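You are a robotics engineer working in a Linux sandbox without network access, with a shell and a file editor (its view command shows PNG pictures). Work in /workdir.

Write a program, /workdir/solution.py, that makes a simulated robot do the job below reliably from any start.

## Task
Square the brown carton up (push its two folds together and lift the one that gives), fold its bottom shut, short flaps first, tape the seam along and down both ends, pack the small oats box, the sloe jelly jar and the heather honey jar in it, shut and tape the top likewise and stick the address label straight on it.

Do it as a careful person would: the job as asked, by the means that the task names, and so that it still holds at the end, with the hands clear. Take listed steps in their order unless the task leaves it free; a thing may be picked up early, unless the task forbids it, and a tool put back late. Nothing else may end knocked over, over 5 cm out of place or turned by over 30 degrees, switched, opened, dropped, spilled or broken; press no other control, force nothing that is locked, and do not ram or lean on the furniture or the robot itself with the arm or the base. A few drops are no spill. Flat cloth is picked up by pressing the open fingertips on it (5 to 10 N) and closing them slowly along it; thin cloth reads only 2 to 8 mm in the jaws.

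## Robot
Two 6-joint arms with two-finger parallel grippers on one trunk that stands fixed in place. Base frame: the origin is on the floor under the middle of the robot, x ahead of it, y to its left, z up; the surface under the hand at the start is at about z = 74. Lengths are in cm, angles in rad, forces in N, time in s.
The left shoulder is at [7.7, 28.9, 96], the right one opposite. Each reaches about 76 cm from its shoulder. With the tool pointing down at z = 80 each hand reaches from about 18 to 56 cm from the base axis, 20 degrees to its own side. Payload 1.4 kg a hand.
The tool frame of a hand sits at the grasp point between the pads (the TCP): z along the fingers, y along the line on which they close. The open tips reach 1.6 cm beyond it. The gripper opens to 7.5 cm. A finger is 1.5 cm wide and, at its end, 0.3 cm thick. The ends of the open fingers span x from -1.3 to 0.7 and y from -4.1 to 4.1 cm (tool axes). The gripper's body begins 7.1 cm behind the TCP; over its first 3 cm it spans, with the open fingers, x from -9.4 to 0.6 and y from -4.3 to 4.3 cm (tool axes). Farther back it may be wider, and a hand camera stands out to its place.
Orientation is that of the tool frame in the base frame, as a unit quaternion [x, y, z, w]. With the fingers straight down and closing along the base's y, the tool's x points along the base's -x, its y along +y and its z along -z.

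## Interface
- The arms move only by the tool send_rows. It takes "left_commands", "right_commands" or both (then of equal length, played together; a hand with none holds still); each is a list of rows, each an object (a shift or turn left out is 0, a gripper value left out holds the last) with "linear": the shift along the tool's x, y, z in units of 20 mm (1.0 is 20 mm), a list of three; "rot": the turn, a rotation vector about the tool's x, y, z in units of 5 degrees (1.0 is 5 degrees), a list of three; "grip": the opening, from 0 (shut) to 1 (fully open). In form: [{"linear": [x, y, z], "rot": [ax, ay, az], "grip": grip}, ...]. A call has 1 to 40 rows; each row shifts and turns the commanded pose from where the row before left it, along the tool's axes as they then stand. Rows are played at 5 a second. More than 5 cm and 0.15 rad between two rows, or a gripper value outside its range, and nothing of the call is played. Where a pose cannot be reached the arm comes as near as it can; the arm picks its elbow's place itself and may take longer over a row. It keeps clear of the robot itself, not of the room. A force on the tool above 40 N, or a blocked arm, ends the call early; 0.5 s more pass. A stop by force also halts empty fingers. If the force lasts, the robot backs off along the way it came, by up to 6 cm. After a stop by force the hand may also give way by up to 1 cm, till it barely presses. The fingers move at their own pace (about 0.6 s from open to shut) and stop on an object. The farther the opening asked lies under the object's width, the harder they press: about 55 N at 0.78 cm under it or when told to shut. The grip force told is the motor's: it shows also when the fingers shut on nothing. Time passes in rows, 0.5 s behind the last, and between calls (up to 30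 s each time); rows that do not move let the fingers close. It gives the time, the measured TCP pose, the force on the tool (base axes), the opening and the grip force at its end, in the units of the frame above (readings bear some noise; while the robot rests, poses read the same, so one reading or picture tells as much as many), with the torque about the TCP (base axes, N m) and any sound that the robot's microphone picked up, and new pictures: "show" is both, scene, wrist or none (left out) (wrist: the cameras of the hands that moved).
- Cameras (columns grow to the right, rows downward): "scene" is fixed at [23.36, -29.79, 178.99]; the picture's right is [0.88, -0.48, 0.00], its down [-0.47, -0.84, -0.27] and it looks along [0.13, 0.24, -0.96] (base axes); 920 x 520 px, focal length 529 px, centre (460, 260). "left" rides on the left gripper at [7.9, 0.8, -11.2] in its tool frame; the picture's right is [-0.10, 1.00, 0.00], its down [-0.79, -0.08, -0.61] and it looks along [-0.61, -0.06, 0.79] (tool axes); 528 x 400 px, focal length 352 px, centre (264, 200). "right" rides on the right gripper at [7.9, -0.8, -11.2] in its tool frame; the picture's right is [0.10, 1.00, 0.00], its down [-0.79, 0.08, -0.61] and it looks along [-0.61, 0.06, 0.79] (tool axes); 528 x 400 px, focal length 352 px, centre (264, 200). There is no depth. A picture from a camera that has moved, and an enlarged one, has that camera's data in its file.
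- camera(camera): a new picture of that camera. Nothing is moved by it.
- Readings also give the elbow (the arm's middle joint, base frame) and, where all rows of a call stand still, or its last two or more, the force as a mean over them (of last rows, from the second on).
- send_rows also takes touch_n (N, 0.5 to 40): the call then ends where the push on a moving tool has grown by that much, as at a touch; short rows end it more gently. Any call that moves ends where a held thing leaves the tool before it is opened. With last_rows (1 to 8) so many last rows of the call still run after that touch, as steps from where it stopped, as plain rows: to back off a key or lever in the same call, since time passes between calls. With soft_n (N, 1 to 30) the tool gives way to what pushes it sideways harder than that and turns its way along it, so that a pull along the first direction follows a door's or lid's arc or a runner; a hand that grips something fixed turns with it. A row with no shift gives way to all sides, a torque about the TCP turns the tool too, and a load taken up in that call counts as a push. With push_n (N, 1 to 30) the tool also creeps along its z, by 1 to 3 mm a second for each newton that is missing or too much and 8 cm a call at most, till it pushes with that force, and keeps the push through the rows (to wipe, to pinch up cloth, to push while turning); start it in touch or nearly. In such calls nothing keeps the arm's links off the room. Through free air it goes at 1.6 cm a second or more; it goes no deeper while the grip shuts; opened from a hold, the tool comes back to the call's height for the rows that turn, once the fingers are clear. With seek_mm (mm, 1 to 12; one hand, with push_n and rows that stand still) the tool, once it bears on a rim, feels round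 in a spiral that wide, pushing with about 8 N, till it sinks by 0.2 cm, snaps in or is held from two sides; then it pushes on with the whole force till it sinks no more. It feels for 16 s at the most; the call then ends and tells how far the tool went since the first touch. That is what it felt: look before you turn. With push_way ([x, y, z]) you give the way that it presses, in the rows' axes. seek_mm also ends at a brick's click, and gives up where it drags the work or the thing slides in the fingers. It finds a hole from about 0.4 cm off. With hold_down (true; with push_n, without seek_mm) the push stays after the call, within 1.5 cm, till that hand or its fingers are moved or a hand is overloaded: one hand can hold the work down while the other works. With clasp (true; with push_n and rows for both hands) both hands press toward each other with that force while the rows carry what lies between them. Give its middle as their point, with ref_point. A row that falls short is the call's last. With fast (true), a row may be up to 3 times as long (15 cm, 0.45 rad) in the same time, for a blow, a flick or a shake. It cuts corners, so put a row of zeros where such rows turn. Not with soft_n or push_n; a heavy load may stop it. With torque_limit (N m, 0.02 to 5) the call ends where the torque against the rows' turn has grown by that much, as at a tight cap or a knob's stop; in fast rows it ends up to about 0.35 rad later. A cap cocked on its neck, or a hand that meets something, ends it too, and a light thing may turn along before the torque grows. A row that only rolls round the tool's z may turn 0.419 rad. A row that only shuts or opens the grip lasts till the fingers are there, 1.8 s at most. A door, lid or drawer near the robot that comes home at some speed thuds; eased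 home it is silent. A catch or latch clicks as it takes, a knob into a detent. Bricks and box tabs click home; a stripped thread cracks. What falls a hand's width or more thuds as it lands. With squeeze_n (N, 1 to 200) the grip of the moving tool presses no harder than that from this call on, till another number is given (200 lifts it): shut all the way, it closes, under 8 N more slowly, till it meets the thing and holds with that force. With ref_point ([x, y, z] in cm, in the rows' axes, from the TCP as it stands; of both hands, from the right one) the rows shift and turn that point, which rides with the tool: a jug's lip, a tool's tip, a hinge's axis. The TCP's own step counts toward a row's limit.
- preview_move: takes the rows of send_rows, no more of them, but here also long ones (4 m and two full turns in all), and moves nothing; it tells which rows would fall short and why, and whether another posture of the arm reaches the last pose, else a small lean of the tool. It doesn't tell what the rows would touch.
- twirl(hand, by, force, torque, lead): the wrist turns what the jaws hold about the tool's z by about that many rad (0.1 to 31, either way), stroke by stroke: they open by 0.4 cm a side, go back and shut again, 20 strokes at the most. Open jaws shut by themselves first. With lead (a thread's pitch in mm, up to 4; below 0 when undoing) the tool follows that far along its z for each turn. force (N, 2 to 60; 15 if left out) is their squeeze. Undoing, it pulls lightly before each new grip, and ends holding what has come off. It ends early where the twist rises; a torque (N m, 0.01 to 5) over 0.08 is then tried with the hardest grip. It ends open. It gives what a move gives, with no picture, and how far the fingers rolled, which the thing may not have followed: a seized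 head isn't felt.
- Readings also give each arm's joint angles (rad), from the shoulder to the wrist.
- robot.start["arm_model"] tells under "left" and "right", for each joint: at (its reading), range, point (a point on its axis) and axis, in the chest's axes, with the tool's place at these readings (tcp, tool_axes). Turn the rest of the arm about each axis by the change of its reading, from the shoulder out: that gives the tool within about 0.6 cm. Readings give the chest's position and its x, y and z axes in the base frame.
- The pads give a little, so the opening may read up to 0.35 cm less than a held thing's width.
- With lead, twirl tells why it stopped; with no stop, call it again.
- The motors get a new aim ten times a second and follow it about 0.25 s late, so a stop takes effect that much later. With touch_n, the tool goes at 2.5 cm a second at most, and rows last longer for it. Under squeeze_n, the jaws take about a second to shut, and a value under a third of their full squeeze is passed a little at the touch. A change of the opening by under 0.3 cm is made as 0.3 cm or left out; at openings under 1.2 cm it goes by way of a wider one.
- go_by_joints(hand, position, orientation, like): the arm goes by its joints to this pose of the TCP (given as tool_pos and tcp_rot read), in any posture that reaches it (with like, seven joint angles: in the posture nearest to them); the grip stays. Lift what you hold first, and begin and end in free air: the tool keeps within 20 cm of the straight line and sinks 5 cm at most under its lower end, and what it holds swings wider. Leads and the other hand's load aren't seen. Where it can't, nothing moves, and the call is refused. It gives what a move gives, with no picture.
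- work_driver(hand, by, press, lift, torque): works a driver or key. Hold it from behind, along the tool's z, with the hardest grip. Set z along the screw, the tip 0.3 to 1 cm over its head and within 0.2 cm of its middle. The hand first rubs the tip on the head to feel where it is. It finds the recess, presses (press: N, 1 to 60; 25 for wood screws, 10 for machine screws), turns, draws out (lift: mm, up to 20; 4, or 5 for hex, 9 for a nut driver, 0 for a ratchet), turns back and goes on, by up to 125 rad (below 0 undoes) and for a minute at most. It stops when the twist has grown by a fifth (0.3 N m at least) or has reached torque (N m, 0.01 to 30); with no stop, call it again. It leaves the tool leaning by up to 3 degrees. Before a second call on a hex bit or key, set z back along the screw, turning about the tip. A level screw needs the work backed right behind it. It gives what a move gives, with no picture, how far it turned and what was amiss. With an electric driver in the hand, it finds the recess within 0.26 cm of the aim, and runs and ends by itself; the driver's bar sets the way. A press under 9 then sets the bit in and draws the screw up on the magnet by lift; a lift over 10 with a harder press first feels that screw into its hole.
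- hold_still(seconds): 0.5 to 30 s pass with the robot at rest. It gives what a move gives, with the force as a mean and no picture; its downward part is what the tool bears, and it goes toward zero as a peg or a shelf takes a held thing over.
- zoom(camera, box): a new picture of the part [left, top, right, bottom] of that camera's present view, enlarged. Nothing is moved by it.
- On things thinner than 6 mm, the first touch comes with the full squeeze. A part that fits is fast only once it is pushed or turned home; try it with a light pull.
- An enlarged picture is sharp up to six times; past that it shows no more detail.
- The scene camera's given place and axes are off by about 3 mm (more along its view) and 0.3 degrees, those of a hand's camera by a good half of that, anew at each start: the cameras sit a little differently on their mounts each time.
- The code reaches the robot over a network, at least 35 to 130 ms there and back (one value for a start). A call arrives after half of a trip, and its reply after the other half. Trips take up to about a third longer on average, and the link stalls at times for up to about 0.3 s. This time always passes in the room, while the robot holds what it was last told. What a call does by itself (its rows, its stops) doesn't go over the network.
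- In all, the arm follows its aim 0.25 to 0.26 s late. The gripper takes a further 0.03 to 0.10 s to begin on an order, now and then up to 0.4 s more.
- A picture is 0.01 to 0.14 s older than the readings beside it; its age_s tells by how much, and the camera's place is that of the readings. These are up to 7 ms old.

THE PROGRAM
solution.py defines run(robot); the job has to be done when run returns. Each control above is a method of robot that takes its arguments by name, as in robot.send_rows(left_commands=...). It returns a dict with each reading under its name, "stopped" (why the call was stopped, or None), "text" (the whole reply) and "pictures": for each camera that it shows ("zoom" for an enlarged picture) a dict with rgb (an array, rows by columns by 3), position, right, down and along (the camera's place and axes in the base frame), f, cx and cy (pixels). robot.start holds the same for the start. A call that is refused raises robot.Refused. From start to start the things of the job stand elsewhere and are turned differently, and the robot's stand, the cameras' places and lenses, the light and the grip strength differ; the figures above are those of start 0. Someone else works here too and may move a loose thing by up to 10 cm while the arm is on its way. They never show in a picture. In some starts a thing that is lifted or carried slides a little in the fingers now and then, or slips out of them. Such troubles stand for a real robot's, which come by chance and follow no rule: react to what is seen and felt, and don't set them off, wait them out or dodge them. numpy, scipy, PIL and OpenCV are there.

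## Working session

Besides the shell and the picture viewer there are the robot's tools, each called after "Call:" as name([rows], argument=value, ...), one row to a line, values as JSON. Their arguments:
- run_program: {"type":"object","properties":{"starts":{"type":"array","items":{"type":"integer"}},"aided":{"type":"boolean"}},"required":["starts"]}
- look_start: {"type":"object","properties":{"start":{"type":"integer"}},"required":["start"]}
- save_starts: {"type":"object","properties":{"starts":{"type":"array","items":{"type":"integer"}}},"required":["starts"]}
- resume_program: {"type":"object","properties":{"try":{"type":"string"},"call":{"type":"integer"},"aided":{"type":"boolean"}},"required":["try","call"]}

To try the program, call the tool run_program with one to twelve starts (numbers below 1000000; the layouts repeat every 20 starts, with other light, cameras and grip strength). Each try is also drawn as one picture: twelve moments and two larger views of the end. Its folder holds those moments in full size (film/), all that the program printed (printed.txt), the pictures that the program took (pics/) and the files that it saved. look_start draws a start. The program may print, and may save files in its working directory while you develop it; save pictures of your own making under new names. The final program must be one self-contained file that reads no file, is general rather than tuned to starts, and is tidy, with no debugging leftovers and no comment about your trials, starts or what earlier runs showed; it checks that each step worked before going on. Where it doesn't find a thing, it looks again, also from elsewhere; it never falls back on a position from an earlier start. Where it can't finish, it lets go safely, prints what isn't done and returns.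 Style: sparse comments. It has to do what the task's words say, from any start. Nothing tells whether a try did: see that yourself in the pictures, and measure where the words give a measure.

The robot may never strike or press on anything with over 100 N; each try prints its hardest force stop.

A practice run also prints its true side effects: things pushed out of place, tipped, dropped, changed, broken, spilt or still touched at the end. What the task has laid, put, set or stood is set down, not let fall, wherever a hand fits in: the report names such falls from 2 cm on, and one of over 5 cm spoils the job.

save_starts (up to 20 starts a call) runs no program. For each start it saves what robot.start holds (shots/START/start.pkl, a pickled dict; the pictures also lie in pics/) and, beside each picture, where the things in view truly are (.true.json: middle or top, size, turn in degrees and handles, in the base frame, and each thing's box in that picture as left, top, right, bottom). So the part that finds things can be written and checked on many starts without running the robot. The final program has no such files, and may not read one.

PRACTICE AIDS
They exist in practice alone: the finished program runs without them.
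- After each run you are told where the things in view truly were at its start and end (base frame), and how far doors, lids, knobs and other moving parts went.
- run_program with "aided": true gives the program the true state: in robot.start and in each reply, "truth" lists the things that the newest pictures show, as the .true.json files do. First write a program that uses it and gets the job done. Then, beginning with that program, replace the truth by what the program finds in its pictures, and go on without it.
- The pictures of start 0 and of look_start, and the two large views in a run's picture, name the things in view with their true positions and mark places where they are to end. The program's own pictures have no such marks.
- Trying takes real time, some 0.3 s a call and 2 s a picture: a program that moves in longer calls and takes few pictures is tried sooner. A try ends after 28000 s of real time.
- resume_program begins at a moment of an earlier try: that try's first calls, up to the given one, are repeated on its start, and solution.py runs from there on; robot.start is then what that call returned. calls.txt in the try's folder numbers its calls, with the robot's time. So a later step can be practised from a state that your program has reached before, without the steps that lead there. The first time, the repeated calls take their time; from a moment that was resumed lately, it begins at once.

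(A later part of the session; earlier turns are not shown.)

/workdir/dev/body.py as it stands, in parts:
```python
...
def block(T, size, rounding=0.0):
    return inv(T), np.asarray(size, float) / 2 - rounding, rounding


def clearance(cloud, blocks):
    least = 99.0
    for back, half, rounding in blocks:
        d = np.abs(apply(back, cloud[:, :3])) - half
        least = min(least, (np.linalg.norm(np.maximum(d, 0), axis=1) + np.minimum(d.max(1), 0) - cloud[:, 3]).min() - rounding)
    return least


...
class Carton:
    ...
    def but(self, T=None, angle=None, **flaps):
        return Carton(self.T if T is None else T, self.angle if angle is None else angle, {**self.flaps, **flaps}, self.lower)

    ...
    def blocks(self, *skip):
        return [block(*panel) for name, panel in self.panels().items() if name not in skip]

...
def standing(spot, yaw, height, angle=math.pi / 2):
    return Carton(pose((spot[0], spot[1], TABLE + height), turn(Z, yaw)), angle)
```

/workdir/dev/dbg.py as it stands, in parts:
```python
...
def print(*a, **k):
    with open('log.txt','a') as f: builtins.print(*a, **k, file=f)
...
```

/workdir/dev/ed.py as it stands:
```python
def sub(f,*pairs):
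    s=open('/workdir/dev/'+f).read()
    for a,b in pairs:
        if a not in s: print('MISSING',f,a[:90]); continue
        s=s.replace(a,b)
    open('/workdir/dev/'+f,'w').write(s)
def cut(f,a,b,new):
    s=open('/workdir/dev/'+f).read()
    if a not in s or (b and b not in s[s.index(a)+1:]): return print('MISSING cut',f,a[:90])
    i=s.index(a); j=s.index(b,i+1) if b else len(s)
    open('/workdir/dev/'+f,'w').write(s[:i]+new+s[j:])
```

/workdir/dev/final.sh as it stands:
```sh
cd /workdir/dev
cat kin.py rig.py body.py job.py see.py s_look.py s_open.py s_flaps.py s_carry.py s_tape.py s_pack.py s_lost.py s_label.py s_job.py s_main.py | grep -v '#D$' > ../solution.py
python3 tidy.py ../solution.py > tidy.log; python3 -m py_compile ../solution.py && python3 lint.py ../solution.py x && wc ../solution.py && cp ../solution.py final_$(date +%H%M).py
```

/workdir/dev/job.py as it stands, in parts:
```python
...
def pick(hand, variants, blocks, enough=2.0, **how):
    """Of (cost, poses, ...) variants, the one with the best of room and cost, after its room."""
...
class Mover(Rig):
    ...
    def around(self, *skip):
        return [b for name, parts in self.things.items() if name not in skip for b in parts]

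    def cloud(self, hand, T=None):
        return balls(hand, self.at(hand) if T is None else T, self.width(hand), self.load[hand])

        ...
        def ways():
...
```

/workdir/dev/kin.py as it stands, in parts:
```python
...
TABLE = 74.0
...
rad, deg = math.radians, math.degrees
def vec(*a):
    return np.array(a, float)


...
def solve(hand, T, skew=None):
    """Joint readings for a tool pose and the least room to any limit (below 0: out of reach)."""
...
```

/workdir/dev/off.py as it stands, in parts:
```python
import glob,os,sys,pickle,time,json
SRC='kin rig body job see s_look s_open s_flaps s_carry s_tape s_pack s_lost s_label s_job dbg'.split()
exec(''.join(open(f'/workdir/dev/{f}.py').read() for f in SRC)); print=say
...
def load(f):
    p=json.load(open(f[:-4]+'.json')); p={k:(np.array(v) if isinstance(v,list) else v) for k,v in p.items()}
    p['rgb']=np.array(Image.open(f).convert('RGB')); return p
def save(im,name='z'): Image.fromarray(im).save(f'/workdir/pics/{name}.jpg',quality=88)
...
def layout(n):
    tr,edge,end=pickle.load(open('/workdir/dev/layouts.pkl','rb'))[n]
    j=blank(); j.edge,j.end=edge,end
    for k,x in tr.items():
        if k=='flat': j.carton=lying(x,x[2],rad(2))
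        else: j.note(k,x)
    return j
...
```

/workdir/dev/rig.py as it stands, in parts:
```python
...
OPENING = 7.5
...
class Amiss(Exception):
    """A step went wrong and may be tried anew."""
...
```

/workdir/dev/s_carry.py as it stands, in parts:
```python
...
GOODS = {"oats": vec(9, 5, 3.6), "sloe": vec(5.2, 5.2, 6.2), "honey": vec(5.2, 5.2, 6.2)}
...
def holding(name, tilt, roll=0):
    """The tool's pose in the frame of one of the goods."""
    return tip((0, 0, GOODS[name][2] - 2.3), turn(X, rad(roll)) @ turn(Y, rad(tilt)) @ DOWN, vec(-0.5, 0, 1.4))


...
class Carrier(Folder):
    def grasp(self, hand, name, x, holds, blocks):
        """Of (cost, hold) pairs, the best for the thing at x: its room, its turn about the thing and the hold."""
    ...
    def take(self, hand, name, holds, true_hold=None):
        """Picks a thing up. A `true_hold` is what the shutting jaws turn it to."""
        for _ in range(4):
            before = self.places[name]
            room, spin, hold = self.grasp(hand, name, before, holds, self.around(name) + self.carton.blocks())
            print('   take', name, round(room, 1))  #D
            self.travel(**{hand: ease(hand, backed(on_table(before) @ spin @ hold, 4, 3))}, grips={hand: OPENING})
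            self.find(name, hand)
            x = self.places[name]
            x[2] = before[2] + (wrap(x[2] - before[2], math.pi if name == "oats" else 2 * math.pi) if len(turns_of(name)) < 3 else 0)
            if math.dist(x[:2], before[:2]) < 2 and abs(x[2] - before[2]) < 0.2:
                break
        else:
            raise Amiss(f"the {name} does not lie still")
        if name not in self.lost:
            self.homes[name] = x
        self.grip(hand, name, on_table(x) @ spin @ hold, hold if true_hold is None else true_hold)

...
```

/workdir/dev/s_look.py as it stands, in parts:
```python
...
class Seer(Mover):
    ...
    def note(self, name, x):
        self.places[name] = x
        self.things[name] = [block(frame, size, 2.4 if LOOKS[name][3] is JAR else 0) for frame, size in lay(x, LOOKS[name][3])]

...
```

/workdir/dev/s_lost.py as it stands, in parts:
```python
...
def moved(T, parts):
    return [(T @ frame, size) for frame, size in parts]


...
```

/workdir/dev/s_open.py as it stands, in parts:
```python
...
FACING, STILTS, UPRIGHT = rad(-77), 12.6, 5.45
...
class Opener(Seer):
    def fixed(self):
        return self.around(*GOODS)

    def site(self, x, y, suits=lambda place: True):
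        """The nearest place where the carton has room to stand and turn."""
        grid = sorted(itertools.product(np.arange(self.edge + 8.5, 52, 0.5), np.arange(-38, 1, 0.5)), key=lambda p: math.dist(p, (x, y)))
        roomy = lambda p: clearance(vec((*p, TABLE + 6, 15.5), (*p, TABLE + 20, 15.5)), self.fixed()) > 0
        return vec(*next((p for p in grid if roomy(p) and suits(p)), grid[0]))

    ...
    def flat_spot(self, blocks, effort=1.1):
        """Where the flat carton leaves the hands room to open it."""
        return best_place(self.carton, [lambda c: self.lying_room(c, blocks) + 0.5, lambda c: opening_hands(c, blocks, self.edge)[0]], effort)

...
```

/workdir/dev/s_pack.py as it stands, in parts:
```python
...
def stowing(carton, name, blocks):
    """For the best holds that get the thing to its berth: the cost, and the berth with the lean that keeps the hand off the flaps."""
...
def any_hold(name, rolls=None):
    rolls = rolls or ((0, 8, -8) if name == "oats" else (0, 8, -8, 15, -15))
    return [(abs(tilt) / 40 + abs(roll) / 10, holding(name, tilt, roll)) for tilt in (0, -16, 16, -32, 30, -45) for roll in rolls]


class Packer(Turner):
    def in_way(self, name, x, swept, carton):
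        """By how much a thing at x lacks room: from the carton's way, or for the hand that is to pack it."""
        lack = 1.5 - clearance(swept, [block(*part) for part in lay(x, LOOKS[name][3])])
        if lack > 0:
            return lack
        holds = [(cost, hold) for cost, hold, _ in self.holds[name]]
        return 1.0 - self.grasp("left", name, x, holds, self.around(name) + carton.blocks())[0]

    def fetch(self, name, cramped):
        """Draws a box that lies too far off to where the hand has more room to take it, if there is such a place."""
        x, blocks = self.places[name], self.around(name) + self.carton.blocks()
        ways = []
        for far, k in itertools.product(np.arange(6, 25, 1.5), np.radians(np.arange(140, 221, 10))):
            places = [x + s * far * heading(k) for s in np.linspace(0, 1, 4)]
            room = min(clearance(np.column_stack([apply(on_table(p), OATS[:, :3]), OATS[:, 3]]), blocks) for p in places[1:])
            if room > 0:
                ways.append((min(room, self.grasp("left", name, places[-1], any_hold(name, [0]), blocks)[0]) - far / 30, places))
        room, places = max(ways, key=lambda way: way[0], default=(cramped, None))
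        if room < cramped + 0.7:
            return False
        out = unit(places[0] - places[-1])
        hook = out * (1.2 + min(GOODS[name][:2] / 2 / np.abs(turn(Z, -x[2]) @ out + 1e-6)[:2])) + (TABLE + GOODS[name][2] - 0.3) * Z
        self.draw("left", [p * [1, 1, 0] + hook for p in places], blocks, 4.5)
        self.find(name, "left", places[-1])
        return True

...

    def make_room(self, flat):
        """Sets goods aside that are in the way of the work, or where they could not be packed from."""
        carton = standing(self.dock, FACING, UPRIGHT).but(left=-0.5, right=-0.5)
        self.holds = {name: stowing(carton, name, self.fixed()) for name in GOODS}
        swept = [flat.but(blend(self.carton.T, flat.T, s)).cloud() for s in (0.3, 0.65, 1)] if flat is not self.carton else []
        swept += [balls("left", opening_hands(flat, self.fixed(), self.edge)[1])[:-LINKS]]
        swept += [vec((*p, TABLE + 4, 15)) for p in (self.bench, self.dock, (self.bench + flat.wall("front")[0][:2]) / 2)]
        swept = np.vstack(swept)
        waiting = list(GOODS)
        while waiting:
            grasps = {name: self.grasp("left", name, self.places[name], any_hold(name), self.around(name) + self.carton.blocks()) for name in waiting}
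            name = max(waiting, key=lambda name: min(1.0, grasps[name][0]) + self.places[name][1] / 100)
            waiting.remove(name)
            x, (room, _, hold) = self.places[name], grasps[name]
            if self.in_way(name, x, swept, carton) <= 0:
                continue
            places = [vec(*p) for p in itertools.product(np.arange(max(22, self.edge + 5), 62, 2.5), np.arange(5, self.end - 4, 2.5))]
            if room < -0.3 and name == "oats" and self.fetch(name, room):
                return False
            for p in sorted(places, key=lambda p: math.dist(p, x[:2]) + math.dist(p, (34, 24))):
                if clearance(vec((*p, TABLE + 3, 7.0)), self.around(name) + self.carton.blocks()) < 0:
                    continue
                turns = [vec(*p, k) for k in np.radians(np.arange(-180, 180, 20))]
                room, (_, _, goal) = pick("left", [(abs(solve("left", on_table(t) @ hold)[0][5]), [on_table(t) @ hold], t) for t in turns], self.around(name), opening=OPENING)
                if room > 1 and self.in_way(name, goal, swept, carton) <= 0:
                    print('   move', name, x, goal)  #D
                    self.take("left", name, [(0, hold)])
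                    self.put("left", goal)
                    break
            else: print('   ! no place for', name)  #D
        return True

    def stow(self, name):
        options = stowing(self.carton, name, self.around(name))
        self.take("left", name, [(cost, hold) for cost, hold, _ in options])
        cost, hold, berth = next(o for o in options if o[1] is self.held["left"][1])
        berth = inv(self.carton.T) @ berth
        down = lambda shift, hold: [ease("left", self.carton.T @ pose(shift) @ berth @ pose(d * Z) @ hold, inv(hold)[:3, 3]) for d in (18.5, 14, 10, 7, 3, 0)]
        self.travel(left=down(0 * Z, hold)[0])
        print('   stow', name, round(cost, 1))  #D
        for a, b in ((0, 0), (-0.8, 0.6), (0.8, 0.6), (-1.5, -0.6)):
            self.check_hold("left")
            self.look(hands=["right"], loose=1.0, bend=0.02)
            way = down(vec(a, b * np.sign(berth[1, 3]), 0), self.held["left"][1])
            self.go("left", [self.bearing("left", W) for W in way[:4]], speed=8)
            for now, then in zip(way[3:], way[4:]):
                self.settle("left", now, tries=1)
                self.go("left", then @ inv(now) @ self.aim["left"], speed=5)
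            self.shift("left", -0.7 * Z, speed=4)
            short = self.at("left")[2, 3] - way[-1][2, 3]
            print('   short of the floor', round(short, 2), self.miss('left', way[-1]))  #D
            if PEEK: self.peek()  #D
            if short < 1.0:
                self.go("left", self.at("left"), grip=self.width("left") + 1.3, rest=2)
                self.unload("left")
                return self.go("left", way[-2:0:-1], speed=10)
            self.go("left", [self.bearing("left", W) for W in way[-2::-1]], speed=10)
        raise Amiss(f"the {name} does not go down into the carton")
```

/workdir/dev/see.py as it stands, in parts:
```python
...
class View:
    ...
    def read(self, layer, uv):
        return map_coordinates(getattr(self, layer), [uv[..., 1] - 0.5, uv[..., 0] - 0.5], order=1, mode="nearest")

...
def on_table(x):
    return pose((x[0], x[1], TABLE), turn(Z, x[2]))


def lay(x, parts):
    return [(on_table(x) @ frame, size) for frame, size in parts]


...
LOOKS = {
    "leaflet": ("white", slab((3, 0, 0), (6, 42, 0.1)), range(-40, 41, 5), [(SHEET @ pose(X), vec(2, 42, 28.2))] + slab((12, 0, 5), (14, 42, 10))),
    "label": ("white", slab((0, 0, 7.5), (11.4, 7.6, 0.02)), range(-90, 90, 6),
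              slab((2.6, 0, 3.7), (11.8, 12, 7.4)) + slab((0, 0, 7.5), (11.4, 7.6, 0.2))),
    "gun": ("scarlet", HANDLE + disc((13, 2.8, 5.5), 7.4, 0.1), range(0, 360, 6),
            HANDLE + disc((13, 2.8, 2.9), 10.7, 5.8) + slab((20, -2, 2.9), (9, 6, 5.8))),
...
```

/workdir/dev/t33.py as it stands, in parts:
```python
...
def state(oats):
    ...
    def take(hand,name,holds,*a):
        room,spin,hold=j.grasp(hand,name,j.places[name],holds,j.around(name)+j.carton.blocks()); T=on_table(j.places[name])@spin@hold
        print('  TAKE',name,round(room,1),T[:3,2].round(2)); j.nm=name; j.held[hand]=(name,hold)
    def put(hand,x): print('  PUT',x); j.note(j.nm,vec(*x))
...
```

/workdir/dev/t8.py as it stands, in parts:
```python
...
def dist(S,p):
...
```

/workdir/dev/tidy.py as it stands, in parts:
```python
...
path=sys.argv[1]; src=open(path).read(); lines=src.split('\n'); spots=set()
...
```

```bash
cd /workdir/dev; cp s_pack.py s_pack_166.py; cp s_carry.py s_carry_166.py; cp s_job.py s_job_166.py; cat ed.py p1.py 2>/dev/null | head -30; cd ../runs; for d in 16[0-5]_start*; do echo -n "$d: "; grep -h -E "^   (take (oats|sloe|honey)|draw|! no)|AMISS the (hand does not get|oats|sloe|honey)|^== (pack|prepare)" $d/log.txt 2>/dev/null | sed -E 's/^ +//; s/draw .*\] (-?[0-9.]+) \[.*/DRAW \1/; s/take //; s/== prepare.*/|P/; s/== pack.*/|K/' | tr '\n' ' '; echo; done | cut -c1-220
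```

```text
def sub(f,*pairs):
    s=open('/workdir/dev/'+f).read()
    for a,b in pairs:
        if a not in s: print('MISSING',f,a[:90]); continue
        s=s.replace(a,b)
    open('/workdir/dev/'+f,'w').write(s)
def cut(f,a,b,new):
    s=open('/workdir/dev/'+f).read()
    if a not in s or (b and b not in s[s.index(a)+1:]): return print('MISSING cut',f,a[:90])
    i=s.index(a); j=s.index(b,i+1) if b else len(s)
    open('/workdir/dev/'+f,'w').write(s[:i]+new+s[j:])
from ed import *
sub('s_job.py',
('''                self.recover()
        raise Failed(reason)
''','''                self.recover()
            print(f"Try {self.round + 1} failed: {reason}.")
        raise Failed(reason)
'''))
sub('s_main.py',
('''        try:
            job.attempt(*step)
''','''        print(f"Next: {what}.")
        try:
            job.attempt(*step)
'''))
160_start126: sloe 2.0 
161_start126: sloe 2.0 honey 2.0 oats 2.0 oats 2.0 oats 2.0 
162_start200: |P oats 1.6 |P sloe 2.0 oats 0.2 oats 0.9 
162_start201: |P oats 0.5 
162_start202: |P oats 1.9 sloe 2.0 honey 2.0 
162_start203: |P oats 2.0 honey 2.0 sloe 2.0 
162_start205: |P sloe 2.0 oats 2.0 
162_start208: |P sloe 2.0 honey 2.0 oats 2.0 
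162_start210: |P honey 2.0 honey 2.0 sloe 2.0 
162_start212: |P honey 2.0 honey 2.0 sloe 2.0 DRAW 0.4 |P oats -1.0 AMISS the hand does not get down to the oats |P DRAW 2.0 |P oats 2.0 
162_start214: |P sloe 1.8 honey 2.0 oats 0.8 
162_start215: |P sloe 2.0 honey 2.0 
162_start216: |P sloe 2.0 honey 2.0 DRAW 2.0 |P oats 2.0 
162_start219: |P honey 2.0 AMISS the honey is not in the jaws |P honey 2.0 sloe 2.0 oats 2.0 
163_start210: |P honey 2.0 honey 1.9 sloe 2.0 |K oats 0.2 |K sloe 1.5 |K sloe 1.6 |K honey 2.0 
163_start212: |P honey 2.0 sloe 2.0 DRAW 0.8 |P oats -0.2 oats -6.7 |K oats 2.0 |K sloe 2.0 |K honey 2.0 
164_start200: |P oats 1.6 sloe 2.0 |K oats 2.0 |K sloe 2.0 |K honey 2.0 
164_start201: |P oats 0.4 AMISS the oats is not in the jaws |P DRAW 1.5 |P oats 2.0 
164_start202: |P oats 1.8 sloe 2.0 honey 2.0 |K oats 2.0 |K sloe 1.7 |K honey 2.0 
164_start203: |P oats 2.0 honey 2.0 sloe 2.0 |K oats 1.4 |K sloe 2.0 |K honey 2.0 
164_start204: |P oats 1.9 oats -0.5 sloe 2.0 honey 2.0 
164_start205: |P sloe 2.0 oats 2.0 |K oats 2.0 |K sloe 1.9 |K honey 2.0 
164_start208: |P sloe 2.0 honey 2.0 oats 2.0 |K oats 2.0 |K sloe 2.0 |K honey 0.7 
164_start210: |P oats 2.0 oats 2.0 honey 2.0 honey 2.0 sloe 2.0 AMISS the hand does not get down to the gun |K oats 2.0 |K sloe 0.1 |K honey 1.0 
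164_start214: |P sloe 1.7 honey 2.0 oats 0.9 AMISS the hand does not get down to the oats |P oats 0.8 |K oats 2.0 |K sloe 1.8 |K honey 2.0 
164_start215: |P sloe 2.0 honey 2.0 
164_start216: |P sloe 2.0 honey 2.0 DRAW 2.0 |P oats 2.0 |K oats 2.0 |K sloe 2.0 |K honey 2.0 
164_start219: |P honey 2.0 sloe 2.0 sloe 2.0 sloe 2.0 oats 1.4 |K oats 2.0 |K sloe 1.5 |K honey 2.0 
165_start200: |P oats 1.6 sloe 2.0 |K oats 2.0 |K sloe 2.0 |K honey 2.0 
165_start201: |P oats 0.5 |K oats 1.6 |K sloe 1.4 |K honey 1.3 
165_start203: |P oats 2.0 honey 2.0 sloe 2.0 |K oats 1.4 |K sloe 2.0 |K honey 2.0 
165_start204: |P oats 1.9 oats -0.6 sloe 2.0 honey 2.0 |K oats -0.8 |K sloe 2.0 |K honey 2.0 
165_start206: |P sloe 2.0 |K oats 2.0 |K oats 2.0 oats 1.3 |K sloe 2.0 |K honey 1.3 
165_start207: |P honey 2.0 |K oats 2.0 |K sloe 2.0 |K sloe 2.0 sloe 2.0 |K honey 2.0 
165_start209: |P oats 2.0 honey 2.0 honey 2.0 sloe 2.0 |K oats 2.0 |K sloe 2.0 |K honey 1.6 
165_start211: |P honey 2.0 sloe 2.0 |K oats 1.5 |K sloe 2.0 |K honey 2.0 
165_start213: |P oats 2.0 honey 2.0 sloe 2.0 |K oats 1.1 |K sloe 2.0 |K honey 2.0 
165_start215: |P sloe 2.0 honey 2.0 |K oats 2.0 |K sloe 2.0 |K honey 2.0 
165_start217: |P oats 2.0 honey 2.0 sloe 2.0 
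165_start218: |P oats 1.7 |K oats 2.0 |K sloe 2.0 |K honey 1.3 
```

```bash
cd /workdir/dev; cat > p2.py <<'E'
from ed import *
cut('s_pack.py','    def in_way(self','    def fetch(self','''    def room_for(self, name, x, holds, carton):
        """The left hand's room to take a thing at x, less for each grasp that has failed there, and its hold."""
        room, _, hold = self.grasp("left", name, x, holds, self.around(name) + carton.blocks())
        return room - sum(math.dist(T[:2, 3], x[:2]) < 5 for T in self.missed), hold

    def in_way(self, name, x, swept, carton):
        """By how much a thing at x lacks room: from the carton's way, or for the hand that is to pack it."""
        lack = 1.5 - clearance(swept, [block(*part) for part in lay(x, LOOKS[name][3])])
        return lack if lack > 0 else 1.0 - self.room_for(name, x, [option[:2] for option in self.holds[name]], carton)[0]

''')
sub('s_pack.py',
('''            if room > 0:
                ways.append((min(room, self.grasp("left", name, places[-1], any_hold(name, [0]), blocks)[0]) - far / 30, places))
''','''            if room > -0.7:
                ways.append((self.room_for(name, places[-1], any_hold(name, [0]), self.carton)[0] + min(0, room - 1) / 2 - far / 30, places))
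'''))
cut('s_pack.py','    def make_room(self','        carton = standing(self.dock','''    def set_aside(self, name, swept, carton):
        """Moves one of the goods to the nearest place with room. Tells whether it has been moved."""
        x = self.places[name]
        room, hold = self.room_for(name, x, any_hold(name), self.carton)
        if room < 0.3 and name == "oats" and self.round < 6 and self.fetch(name, room):
            return True
        places = [vec(*p) for p in itertools.product(np.arange(max(22, self.edge + 5), 62, 2.5), np.arange(5, self.end - 4, 2.5))]
        for p in sorted(places, key=lambda p: math.dist(p, x[:2]) + math.dist(p, (34, 24))):
            if clearance(vec((*p, TABLE + 3, 7.0)), self.around(name) + self.carton.blocks()) < 0:
                continue
            turns = [vec(*p, k) for k in np.radians(np.arange(-180, 180, 20))]
            room, (_, _, goal) = pick("left", [(abs(solve("left", on_table(t) @ hold)[0][5]), [on_table(t) @ hold], t) for t in turns], self.around(name), opening=OPENING)
            if room > 1 and self.in_way(name, goal, swept, carton) <= 0:
                print('   move', name, x, goal)  #D
                self.take("left", name, [(0, hold)])
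                self.put("left", goal)
                return True
        print('   ! no place for', name)  #D
        return False

    def make_room(self, flat):
        """Sets goods aside that are in the way of the work, or where they could not be packed from."""
''')
cut('s_pack.py','        waiting = list(GOODS)','        cost, hold, berth = next(','''        waiting = list(GOODS)
        while waiting:
            name = max(waiting, key=lambda name: min(1.0, self.room_for(name, self.places[name], any_hold(name), self.carton)[0]) + self.places[name][1] / 100)
            waiting.remove(name)
            lack = lambda: self.in_way(name, self.places[name], swept, carton)
            if lack() > 0 and self.set_aside(name, swept, carton) and lack() > 1.3 and self.round < 6:
                return False
        return True

    def stow(self, name):
        options = self.holds[name] = stowing(self.carton, name, self.around(name))
        holds = [option[:2] for option in options]
        for _ in range(2):
            if self.room_for(name, self.places[name], holds, self.carton)[0] > -0.9 or not self.set_aside(name, self.carton.cloud(), self.carton):
                break
        self.take("left", name, holds)
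''')
sub('s_carry.py',
('''        for _ in range(4):
            before = self.places[name]
            room, spin, hold = self.grasp(hand, name, before, holds, self.around(name) + self.carton.blocks())
            print('   take', name, round(room, 1))  #D
''','''        for again in range(4):
            before = self.places[name]
            room, spin, hold = self.grasp(hand, name, before, holds, self.around(name) + self.carton.blocks())
            print('   take', name, round(room, 1))  #D
            if again and room < -1.5 and name in GOODS:
                raise Amiss(f"the {name} has to be taken another way")
'''))
E
python3 p2.py; sed -n '/^class Packer/,/berth = inv/p' s_pack.py; time python3 t33.py
```

```text
class Packer(Turner):
    def room_for(self, name, x, holds, carton):
        """The left hand's room to take a thing at x, less for each grasp that has failed there, and its hold."""
        room, _, hold = self.grasp("left", name, x, holds, self.around(name) + carton.blocks())
        return room - sum(math.dist(T[:2, 3], x[:2]) < 5 for T in self.missed), hold

    def in_way(self, name, x, swept, carton):
        """By how much a thing at x lacks room: from the carton's way, or for the hand that is to pack it."""
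        lack = 1.5 - clearance(swept, [block(*part) for part in lay(x, LOOKS[name][3])])
        return lack if lack > 0 else 1.0 - self.room_for(name, x, [option[:2] for option in self.holds[name]], carton)[0]

    def fetch(self, name, cramped):
        """Draws a box that lies too far off to where the hand has more room to take it, if there is such a place."""
        x, blocks = self.places[name], self.around(name) + self.carton.blocks()
        ways = []
        for far, k in itertools.product(np.arange(6, 25, 1.5), np.radians(np.arange(140, 221, 10))):
            places = [x + s * far * heading(k) for s in np.linspace(0, 1, 4)]
            room = min(clearance(np.column_stack([apply(on_table(p), OATS[:, :3]), OATS[:, 3]]), blocks) for p in places[1:])
            if room > -0.7:
                ways.append((self.room_for(name, places[-1], any_hold(name, [0]), self.carton)[0] + min(0, room - 1) / 2 - far / 30, places))
        room, places = max(ways, key=lambda way: way[0], default=(cramped, None))
        if room < cramped + 0.7:
            return False
        out = unit(places[0] - places[-1])
        hook = out * (1.2 + min(GOODS[name][:2] / 2 / np.abs(turn(Z, -x[2]) @ out + 1e-6)[:2])) + (TABLE + GOODS[name][2] - 0.3) * Z
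        self.draw("left", [p * [1, 1, 0] + hook for p in places], blocks, 4.5)
        self.find(name, "left", places[-1])
        return True

    def draw(self, hand, points, blocks, press):
        """Takes the fingertips, hooked over a thing's far edge, through these points."""
        variants = [(tilt / 30, [tip(p, turn(Z, SIDE[hand] * rad(yaw)) @ turn(Y, -rad(tilt)) @ DOWN @ turn(Z, rad(roll))) for p in points])
                    for yaw in range(-60, 51, 10) for tilt in (30, 40, 50, 56, 62, 68) for roll in (90, -90)]
        room, (_, way) = pick(hand, variants, blocks)
        print('   draw', points[0], points[-1], round(room, 1), way[0][:3,2].round(2))  #D
        if room < -2:
            raise Amiss("it lies out of reach")
        self.travel(**{hand: ease(hand, backed(way[0], 0, 3))}, grips={hand: 0})
        self.settle(hand, ease(hand, backed(way[0], 0, 3)), tries=1)
        self.slide(hand, way, press)

    def set_aside(self, name, swept, carton):
        """Moves one of the goods to the nearest place with room. Tells whether it has been moved."""
        x = self.places[name]
        room, hold = self.room_for(name, x, any_hold(name), self.carton)
        if room < 0.3 and name == "oats" and self.round < 6 and self.fetch(name, room):
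            return True
        places = [vec(*p) for p in itertools.product(np.arange(max(22, self.edge + 5), 62, 2.5), np.arange(5, self.end - 4, 2.5))]
        for p in sorted(places, key=lambda p: math.dist(p, x[:2]) + math.dist(p, (34, 24))):
            if clearance(vec((*p, TABLE + 3, 7.0)), self.around(name) + self.carton.blocks()) < 0:
                continue
            turns = [vec(*p, k) for k in np.radians(np.arange(-180, 180, 20))]
            room, (_, _, goal) = pick("left", [(abs(solve("left", on_table(t) @ hold)[0][5]), [on_table(t) @ hold], t) for t in turns], self.around(name), opening=OPENING)
            if room > 1 and self.in_way(name, goal, swept, carton) <= 0:
                print('   move', name, x, goal)  #D
                self.take("left", name, [(0, hold)])
                self.put("left", goal)
                return True
        print('   ! no place for', name)  #D
        return False

    def make_room(self, flat):
        """Sets goods aside that are in the way of the work, or where they could not be packed from."""
        carton = standing(self.dock, FACING, UPRIGHT).but(left=-0.5, right=-0.5)
        self.holds = {name: stowing(carton, name, self.fixed()) for name in GOODS}
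        swept = [flat.but(blend(self.carton.T, flat.T, s)).cloud() for s in (0.3, 0.65, 1)] if flat is not self.carton else []
        swept += [balls("left", opening_hands(flat, self.fixed(), self.edge)[1])[:-LINKS]]
        swept += [vec((*p, TABLE + 4, 15)) for p in (self.bench, self.dock, (self.bench + flat.wall("front")[0][:2]) / 2)]
        swept = np.vstack(swept)
        waiting = list(GOODS)
        while waiting:
            name = max(waiting, key=lambda name: min(1.0, self.room_for(name, self.places[name], any_hold(name), self.carton)[0]) + self.places[name][1] / 100)
            waiting.remove(name)
            lack = lambda: self.in_way(name, self.places[name], swept, carton)
            if lack() > 0 and self.set_aside(name, swept, carton) and lack() > 1.3 and self.round < 6:
                return False
        return True

    def stow(self, name):
        options = self.holds[name] = stowing(self.carton, name, self.around(name))
        holds = [option[:2] for option in options]
        for _ in range(2):
            if self.room_for(name, self.places[name], holds, self.carton)[0] > -0.9 or not self.set_aside(name, self.carton.cloud(), self.carton):
                break
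        self.take("left", name, holds)
        cost, hold, berth = next(o for o in options if o[1] is self.held["left"][1])
        berth = inv(self.carton.T) @ berth
(70.7, 4.1, 1.8) [ 42. -13.] [42. -2.]
   place 0.3 [ 45.5 -15. ] -90 False
  DRAW [74.47  4.1  77.3 ] [53.47  4.1  77.3 ] 1.2 [ 0.78 -0.28 -0.56]
   place 0.3 [ 45.5 -15. ] -90 False
   move oats [49.7  4.1  1.8] [48.5  30.    0.35]
  TAKE oats 2.0 [ 0.06 -0.27 -0.96]
  PUT [48.5  30.    0.35]
  pack room 1.4891380528275922 at start -45.41199893148394 6
(62, 5, 1.8) [ 42. -13.] [42. -2.]
   place 0.3 [ 45.5 -15. ] -90 False
  DRAW [65.77  5.   77.3 ] [47.77  5.   77.3 ] 1.9 [ 0.47 -0.17 -0.87]
   place 0.3 [ 45.5 -15. ] -90 False
   move oats [44.   5.   1.8] [48.5 30.   0.7]
  TAKE oats 2.0 [ 0.  0. -1.]
  PUT [48.5 30.   0.7]
  pack room 2.0 at start -20.285720461686246 6
(61, 6, 1.8) [ 42. -13.] [42. -2.]
   place 0.3 [ 45.5 -15. ] -90 False
  DRAW [64.77  6.   77.3 ] [51.27  6.   77.3 ] 2.0 [ 0.47 -0.17 -0.87]
   place 0.3 [ 45.5 -15. ] -90 False
   move oats [47.5  6.   1.8] [48.5 30.   0.7]
  TAKE oats 2.0 [ 0.  0. -1.]
  PUT [48.5 30.   0.7]
  pack room 2.0 at start -16.473954956911882 5
(55.1, 28.1, -0.4188790204786391) [ 42. -13.] [42. -2.]
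   place 0.3 [ 45.5 -15. ] -90 False
  DRAW [59.61 24.32 77.3 ] [55.01 28.18 77.3 ] -0.0 [ 0.47 -0.17 -0.87]
  pack room 1.134053207940898 at start -1.3832168518619554 3
real	0m21.060s
user	0m20.803s
sys	0m0.131s
```

```bash
cd /workdir/dev; python3 - <<'E'
from ed import *
sub('s_pack.py',('''            if room > -0.7:
''','''            if room > -0.7 and places[-1][0] > self.edge + 6.5 and places[-1][1] < self.end - 6:
'''),
('"""Draws a box that lies too far off to where','"""Draws a box that lies far off or hemmed in to where'))
E
cat > t34.py <<'E'
import sys
src=open('off.py').read()
if sys.argv[1]=='old': src=src.replace('s_carry s_tape s_pack','s_carry_166 s_tape s_pack_166')
exec(src); say=print; out=[]
print=lambda *a,**k: None
def run(n):
    j=layout(n); j.lost={}; log=[]
    x=max(35,j.edge+8.5); j.bench,j.dock=j.site(38,-13),j.site(x,-9+(x-35))
    def take(hand,name,holds,*a):
        room,spin,hold=j.grasp(hand,name,j.places[name],holds,j.around(name)+j.carton.blocks()); log.append(f'{name} {room:.1f}'); j.nm=name
    def put(hand,x): log.append(f'->{x.round(1).tolist()}'); j.note(j.nm,vec(*x))
    def draw(hand,points,blocks,press): log.append(f'DRAW {points[0][:2].round()} {points[-1][:2].round()}')
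    def find(name,hand,near=None):
        if near is not None: j.note(name,near)
    j.take,j.put,j.draw,j.find=take,put,draw,find
    for j.round in range(8):
        if j.make_room(j.flat_spot(j.fixed())): break
        log.append('|')
    return f'{n}: '+' '.join(log)
from multiprocessing import Pool
import builtins
with Pool(4) as p:
    for l in p.map(run,range(20)): sys.stdout.write(l+'\n')
E
nproc; export OMP_NUM_THREADS=1 OPENBLAS_NUM_THREADS=1; (python3 t34.py old | grep -E '^[0-9]+:' > /tmp/old.txt) ; python3 t34.py new | grep -E '^[0-9]+:' > /tmp/new.txt; diff /tmp/old.txt /tmp/new.txt; wc -l /tmp/old.txt /tmp/new.txt
```

```text
2
  20 /tmp/old.txt
  20 /tmp/new.txt
  40 total
```

```bash
cd /workdir/dev; cat /tmp/new.txt; grep -n "^SRC" off.py
```

```text
0: sloe 2.0 ->[29.0, 30.0, 0.0]
1: DRAW [38. -5.] [33. -2.] | oats 2.0 ->[36.5, 15.0, 0.3]
2: oats 1.8 ->[32.0, 27.5, 1.4] sloe 2.0 ->[27.0, 15.0, -0.7] honey 2.0 ->[42.0, 35.0, 0.0]
3: oats 2.0 ->[33.5, 27.5, 1.7] sloe 2.0 ->[31.0, 15.0, -0.7]
4: sloe 2.0 ->[34.5, 12.5, -0.3] honey 1.6 ->[32.0, 22.5, 0.0] oats 0.4 ->[42.0, 22.5, 0.3]
5: sloe 1.7 ->[27.0, 10.0, -0.7] oats 1.9 ->[34.5, 27.5, 0.0]
6: sloe 2.0 ->[28.5, 25.0, -0.3]
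7: honey 2.0 ->[31.5, 25.0, -0.3]
8: sloe 2.0 ->[33.0, 17.5, -0.3] honey 2.0 ->[43.0, 15.0, -0.3] oats 2.0 ->[40.5, 25.0, 0.0]
9: oats 2.0 ->[35.5, 17.5, -0.3] honey 2.0 ->[38.0, 27.5, 0.0] sloe 2.0 ->[28.0, 10.0, -0.7]
10: honey 2.0 ->[33.0, 25.0, -0.3] sloe 2.0 ->[43.0, 22.5, -0.3]
11: honey 2.0 ->[51.0, 12.5, -0.7]
12: honey 2.0 ->[38.5, 22.5, -0.3] sloe 2.0 ->[38.5, 32.5, 0.0] DRAW [74.  4.] [53.  4.] | oats 2.0 ->[48.5, 30.0, 0.3]
13: oats 2.0 ->[33.0, 17.5, -0.3] honey 1.9 ->[40.5, 25.0, 0.0] sloe 2.0 ->[30.5, 30.0, 0.0]
14: honey 2.0 ->[39.0, 22.5, -0.3] oats 0.8 ->[49.0, 27.5, 0.0]
15: sloe 2.0 ->[34.0, 22.5, -0.3] honey 2.0 ->[44.0, 17.5, 0.0]
16: sloe 2.0 ->[39.5, 20.0, -0.3] honey 1.9 ->[49.5, 22.5, -0.7] DRAW [61. -4.] [55.  1.] | oats 2.0 ->[39.5, 30.0, 0.7]
17: oats 2.0 ->[34.5, 22.5, -0.3] honey 2.0 ->[42.0, 12.5, -0.7] sloe 0.0 ->[32.0, 12.5, -1.0]
18: oats 1.8 ->[36.0, 17.5, 0.0]
19: honey 2.0 ->[36.0, 17.5, -0.3] sloe 2.0 ->[33.5, 27.5, 0.0] oats 1.6 ->[46.0, 17.5, -0.3]
2:SRC='kin rig body job see s_look s_open s_flaps s_carry s_tape s_pack s_lost s_label s_job dbg'.split()
```

```bash
cd /workdir/dev; python3 - <<'E'
src=open('off.py').read().replace('s_carry s_tape s_pack','s_carry_166 s_tape s_pack_166'); exec(src); print(hasattr(Job,'room_for'))
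E
cat > t35.py <<'E'
exec(open('t33.py').read().split("if __name__")[0])
class Stop(Exception): pass
for name,place,miss in [('oats',(55.1,28.1,rad(-24)),0),('oats',(55.1,28.1,rad(-24)),2),('oats',(48.5,30,0.3),0),('oats',(48.5,30,0.3),3),('oats',(58,30,1.5),0),('oats',(44,27,1.5),0),('oats',(56,28,0.2),1),('honey',(48,24,0),0),('honey',(38.1,22,0),3),('sloe',(58,27,0),0),('honey',(40,13,0),0)]:
    j=state((48.5,30,0.3)); j.carton=standing(j.dock,FACING,UPRIGHT).but(left=-0.45,right=-0.45); j.holds={}
    if name!='oats': j.things.pop('oats')
    j.note(name,vec(*place)); j.missed=[on_table(vec(*place))@holding(name,0)]*miss
    take=j.take
    def t2(hand,nm,holds,*a,j=j,take=take):
        take(hand,nm,holds); j.missed=[]
        if holds[0][0]!=0 or len(holds)>1: raise Stop
    j.take=t2; print(name,place,miss); t=time.time()
    try: j.stow(name)
    except Stop: print('   s',round(time.time()-t,1))
E
python3 t35.py
```

```text
False
oats (55.1, 28.1, -0.4188790204786391) 0
  DRAW [59.61 24.32 77.3 ] [55.01 28.18 77.3 ] -0.0 [ 0.47 -0.17 -0.87]
  TAKE oats 1.1 [ 0.13 -0.06 -0.99]
   s 0.6
oats (55.1, 28.1, -0.4188790204786391) 2
  DRAW [59.61 24.32 77.3 ] [55.01 28.18 77.3 ] -0.0 [ 0.47 -0.17 -0.87]
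  TAKE oats 1.1 [ 0.13 -0.06 -0.99]
   s 0.7
oats (48.5, 30, 0.3) 0
  TAKE oats 1.5 [ 0.13  0.04 -0.99]
   s 0.1
oats (48.5, 30, 0.3) 3
   move oats [48.5 30.   0.3] [48.5 35.   0. ]
  TAKE oats 1.9 [ 0.26  0.08 -0.96]
  PUT [48.5 35.   0. ]
  TAKE oats 2.0 [ 0.  0. -1.]
   s 0.3
oats (58, 30, 1.5) 0
  TAKE oats 0.4 [ 0.01  0.14 -0.99]
   s 0.1
oats (44, 27, 1.5) 0
  TAKE oats -0.3 [-0.01 -0.14 -0.99]
   s 0.1
oats (56, 28, 0.2) 1
  DRAW [59.37 25.17 77.3 ] [54.77 29.03 77.3 ] 0.9 [ 0.47 -0.17 -0.87]
  TAKE oats 2.0 [ 0.  0. -1.]
   s 0.5
honey (48, 24, 0) 0
  TAKE honey 1.4 [ 0.1  -0.1  -0.99]
   s 0.1
honey (38.1, 22, 0) 3
   move honey [38.1 22.   0. ] [43.5  22.5  -0.35]
  TAKE honey 2.0 [ 0.  0. -1.]
  PUT [43.5  22.5  -0.35]
  TAKE honey 1.5 [ 0.14 -0.01 -0.99]
   s 0.5
sloe (58, 27, 0) 0
  TAKE sloe 1.7 [ 0.14 -0.51 -0.85]
   s 0.1
honey (40, 13, 0) 0
   move honey [40. 13.  0.] [43.5  22.5   1.05]
  TAKE honey 1.0 [-0.   -0.28 -0.96]
  PUT [43.5  22.5   1.05]
  TAKE honey 1.7 [ 0.14  0.   -0.99]
   s 0.5
```

```bash
cd /workdir/dev; grep -n "def taped" -A28 s_tape.py; cd ../runs; python3 - <<'E'
from PIL import Image, ImageDraw
import glob,json,os,numpy as np,cv2
def tape(im):
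    a=np.asarray(im.convert('RGB')); h=cv2.cvtColor(a,cv2.COLOR_RGB2HSV)
    return ((h[...,0]>8)&(h[...,0]<20)&(h[...,1]>165)&(h[...,2]>70))
rows=[]
for s in (302,305,308,310,314,316,317,319,301,304,306):
    d=f'166_start{s}'; calls=[l.split() for l in open(d+'/calls.txt')]
    fs=sorted(glob.glob(d+'/pics/*.png'),key=lambda f:int(os.path.basename(f).split('_')[0]))
    z=[f for f in fs if 'zoom' in f]
    print(s,len(fs),len(z))
    n=len(z); pick=[z[int(n*q)] for q in np.linspace(0.42,0.66,9)]+[z[-1]]
    row=[]
    for f in pick:
        im=Image.open(f).convert('RGB'); w,h=im.size; im=im.crop((w//2-h*0.56,0,w//2+h*0.56,h)).resize((200,178))
        ImageDraw.Draw(im).text((3,3),f'{s} '+os.path.basename(f)[:4],fill=(255,255,0)); row.append(np.asarray(im))
    rows.append(np.hstack(row))
Image.fromarray(np.vstack(rows)).save('/workdir/pics/a.jpg',quality=90)
E
```

```text
73:    def taped(self):
74-        """Whether tape lies down the right end and along the top."""
75-        c, top = self.carton, HINGE["front"] + BOARD
76-        views, found = self.views_of(c.o + 5 * c.a, 36), []
77-        for normal, places in ((c.a, [(LONG + BOARD, top - d) for d in (1, 2, 3)]), (c.u, [(a, top) for a in range(-5, 10, 2)])):
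78-            for a, u in places:
79-                points = c.o + a * c.a + u * c.u + np.outer((-1.2, 1.2, -5, 5), c.b)
80-                steps = []
81-                for view in views:
82-                    uv, facing = project(view.pic, points), unit(view.eye - points[0]) @ normal
83-                    if facing > 0.18 and view.clear(uv, (points - view.eye) @ view.pic["along"]).all():
84-                        warm, gloss = (view.read(layer, uv) @ (0.5, 0.5, -0.5, -0.5) for layer in ("warm", "light"))
85-                        steps.append(abs(warm) + max(0, gloss))
86-                found.append(max(steps, default=np.nan))
87-        print('   tape', np.round(found, 1))  #D
88-        return np.sum(np.less(found[:3], 0.13)) < 2 and np.sum(np.less(found[3:], 0.13)) < 2
89-
90-
91-# ---------------------------------------------------------------- turning the carton
92-
93-SLIGHT = 0.3
94-
95-
96-def spinning_hands(carton, spot, by, blocks):
97-    """Two fingertips that turn the carton from opposite walls as they take it to the spot. For a slight turn they clasp it."""
98-    states = [carton.but(pose(carton.o + s * (vec(*spot[:2], carton.o[2]) - carton.o), turn(Z, s * by) @ carton.T[:3, :3])) for s in np.linspace(0, 1, 7)]
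99-    plans = []
100-    for walls in itertools.permutations(HINGE, 2):
101-        if ACROSS[walls[0]] != walls[1]:
302 306 105
305 338 117
308 342 116
310 360 124
314 302 104
316 321 112
317 307 105
319 318 109
301 304 104
304 301 104
306 295 101
```

View /workdir/pics/a.jpg

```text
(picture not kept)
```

```bash
cd /workdir/dev; ./final.sh; cd ..; python3 -m pyflakes solution.py 2>/dev/null; python3 -c "import solution; print('ok')"; diff dev/final_ok_166.py solution.py; cd runs; python3 - <<'E'
from PIL import Image, ImageDraw
import glob,json,os,numpy as np,cv2
ims=[]
for s in (302,305,308,310,314,316,317,319,301,304,306):
    d=f'166_start{s}'
    fs=sorted(glob.glob(d+'/pics/*.png'),key=lambda f:int(os.path.basename(f).split('_')[0]))
    for cam,want in (('right',1),('left',-1)):
        c=[f for f in fs[-34:] if cam in f]
        f=max(c,key=lambda f:want*json.load(open(f[:-3]+'json'))['along'][1]+0.3*json.load(open(f[:-3]+'json'))['along'][2]-0.5*(json.load(open(f[:-3]+'json'))['position'][1]*want>-15))
        im=Image.open(f).convert('RGB').crop((70,0,460,300)).resize((325,250))
        ImageDraw.Draw(im).text((3,3),f'{s} '+os.path.basename(f),fill=(255,255,0)); ims.append(np.asarray(im))
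ims+= [0*ims[0]]*2
Image.fromarray(np.vstack([np.hstack(ims[i:i+6]) for i in range(0,24,6)])).save('/workdir/pics/a.jpg',quality=90)
E
```

```text
never used: ['__dict__', 'filled', 'gold', 'packet', 'run', 'scarlet']
  2567  18277 138240 ../solution.py
ok
1612c1612
<         for _ in range(4):
---
>         for again in range(4):
1614c1614,1616
<             _, spin, hold = self.grasp(hand, name, before, holds, self.around(name) + self.carton.blocks())
---
>             room, spin, hold = self.grasp(hand, name, before, holds, self.around(name) + self.carton.blocks())
>             if again and room < -1.5 and name in GOODS:
>                 raise Amiss(f"the {name} has to be taken another way")
1892a1895,1899
>     def room_for(self, name, x, holds, carton):
>         """The left hand's room to take a thing at x, less for each grasp that has failed there, and its hold."""
>         room, _, hold = self.grasp("left", name, x, holds, self.around(name) + carton.blocks())
>         return room - sum(math.dist(T[:2, 3], x[:2]) < 5 for T in self.missed), hold
> 
1896,1899c1903
<         if lack > 0:
<             return lack
<         holds = [(cost, hold) for cost, hold, _ in self.holds[name]]
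<         return 1.0 - self.grasp("left", name, x, holds, self.around(name) + carton.blocks())[0]
---
>         return lack if lack > 0 else 1.0 - self.room_for(name, x, [option[:2] for option in self.holds[name]], carton)[0]
1902c1906
<         """Draws a box that lies too far off to where the hand has more room to take it, if there is such a place."""
---
>         """Draws a box that lies far off or hemmed in to where the hand has more room to take it, if there is such a place."""
1908,1909c1912,1913
<             if room > 0:
<                 ways.append((min(room, self.grasp("left", name, places[-1], any_hold(name, [0]), blocks)[0]) - far / 30, places))
---
>             if room > -0.7 and places[-1][0] > self.edge + 6.5 and places[-1][1] < self.end - 6:
>                 ways.append((self.room_for(name, places[-1], any_hold(name, [0]), self.carton)[0] + min(0, room - 1) / 2 - far / 30, places))
1929a1934,1951
>     def set_aside(self, name, swept, carton):
>         """Moves one of the goods to the nearest place with room. Tells whether it has been moved."""
>         x = self.places[name]
>         room, hold = self.room_for(name, x, any_hold(name), self.carton)
>         if room < 0.3 and name == "oats" and self.round < 6 and self.fetch(name, room):
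>             return True
>         places = [vec(*p) for p in itertools.product(np.arange(max(22, self.edge + 5), 62, 2.5), np.arange(5, self.end - 4, 2.5))]
>         for p in sorted(places, key=lambda p: math.dist(p, x[:2]) + math.dist(p, (34, 24))):
>             if clearance(vec((*p, TABLE + 3, 7.0)), self.around(name) + self.carton.blocks()) < 0:
>                 continue
>             turns = [vec(*p, k) for k in np.radians(np.arange(-180, 180, 20))]
>             room, (_, _, goal) = pick("left", [(abs(solve("left", on_table(t) @ hold)[0][5]), [on_table(t) @ hold], t) for t in turns], self.around(name), opening=OPENING)
>             if room > 1 and self.in_way(name, goal, swept, carton) <= 0:
>                 self.take("left", name, [(0, hold)])
>                 self.put("left", goal)
>                 return True
>         return False
> 
1940,1941c1962
<             grasps = {name: self.grasp("left", name, self.places[name], any_hold(name), self.around(name) + self.carton.blocks()) for name in waiting}
<             name = max(waiting, key=lambda name: min(1.0, grasps[name][0]) + self.places[name][1] / 100)
---
>             name = max(waiting, key=lambda name: min(1.0, self.room_for(name, self.places[name], any_hold(name), self.carton)[0]) + self.places[name][1] / 100)
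1943,1947c1964,1965
<             x, (room, _, hold) = self.places[name], grasps[name]
<             if self.in_way(name, x, swept, carton) <= 0:
<                 continue
<             places = [vec(*p) for p in itertools.product(np.arange(max(22, self.edge + 5), 62, 2.5), np.arange(5, self.end - 4, 2.5))]
<             if room < -0.3 and name == "oats" and self.fetch(name, room):
---
>             lack = lambda: self.in_way(name, self.places[name], swept, carton)
>             if lack() > 0 and self.set_aside(name, swept, carton) and lack() > 1.3 and self.round < 6:
1949,1957d1966
<             for p in sorted(places, key=lambda p: math.dist(p, x[:2]) + math.dist(p, (34, 24))):
<                 if clearance(vec((*p, TABLE + 3, 7.0)), self.around(name) + self.carton.blocks()) < 0:
<                     continue
<                 turns = [vec(*p, k) for k in np.radians(np.arange(-180, 180, 20))]
<                 room, (_, _, goal) = pick("left", [(abs(solve("left", on_table(t) @ hold)[0][5]), [on_table(t) @ hold], t) for t in turns], self.around(name), opening=OPENING)
<                 if room > 1 and self.in_way(name, goal, swept, carton) <= 0:
<                     self.take("left", name, [(0, hold)])
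<                     self.put("left", goal)
<                     break
1961,1963c1970,1976
<         options = stowing(self.carton, name, self.around(name))
<         self.take("left", name, [(cost, hold) for cost, hold, _ in options])
<         cost, hold, berth = next(o for o in options if o[1] is self.held["left"][1])
---
>         options = self.holds[name] = stowing(self.carton, name, self.around(name))
>         holds = [option[:2] for option in options]
>         for _ in range(2):
>             if self.room_for(name, self.places[name], holds, self.carton)[0] > -0.9 or not self.set_aside(name, self.carton.cloud(), self.carton):
>                 break
>         self.take("left", name, holds)
>         _, hold, berth = next(o for o in options if o[1] is self.held["left"][1])
```

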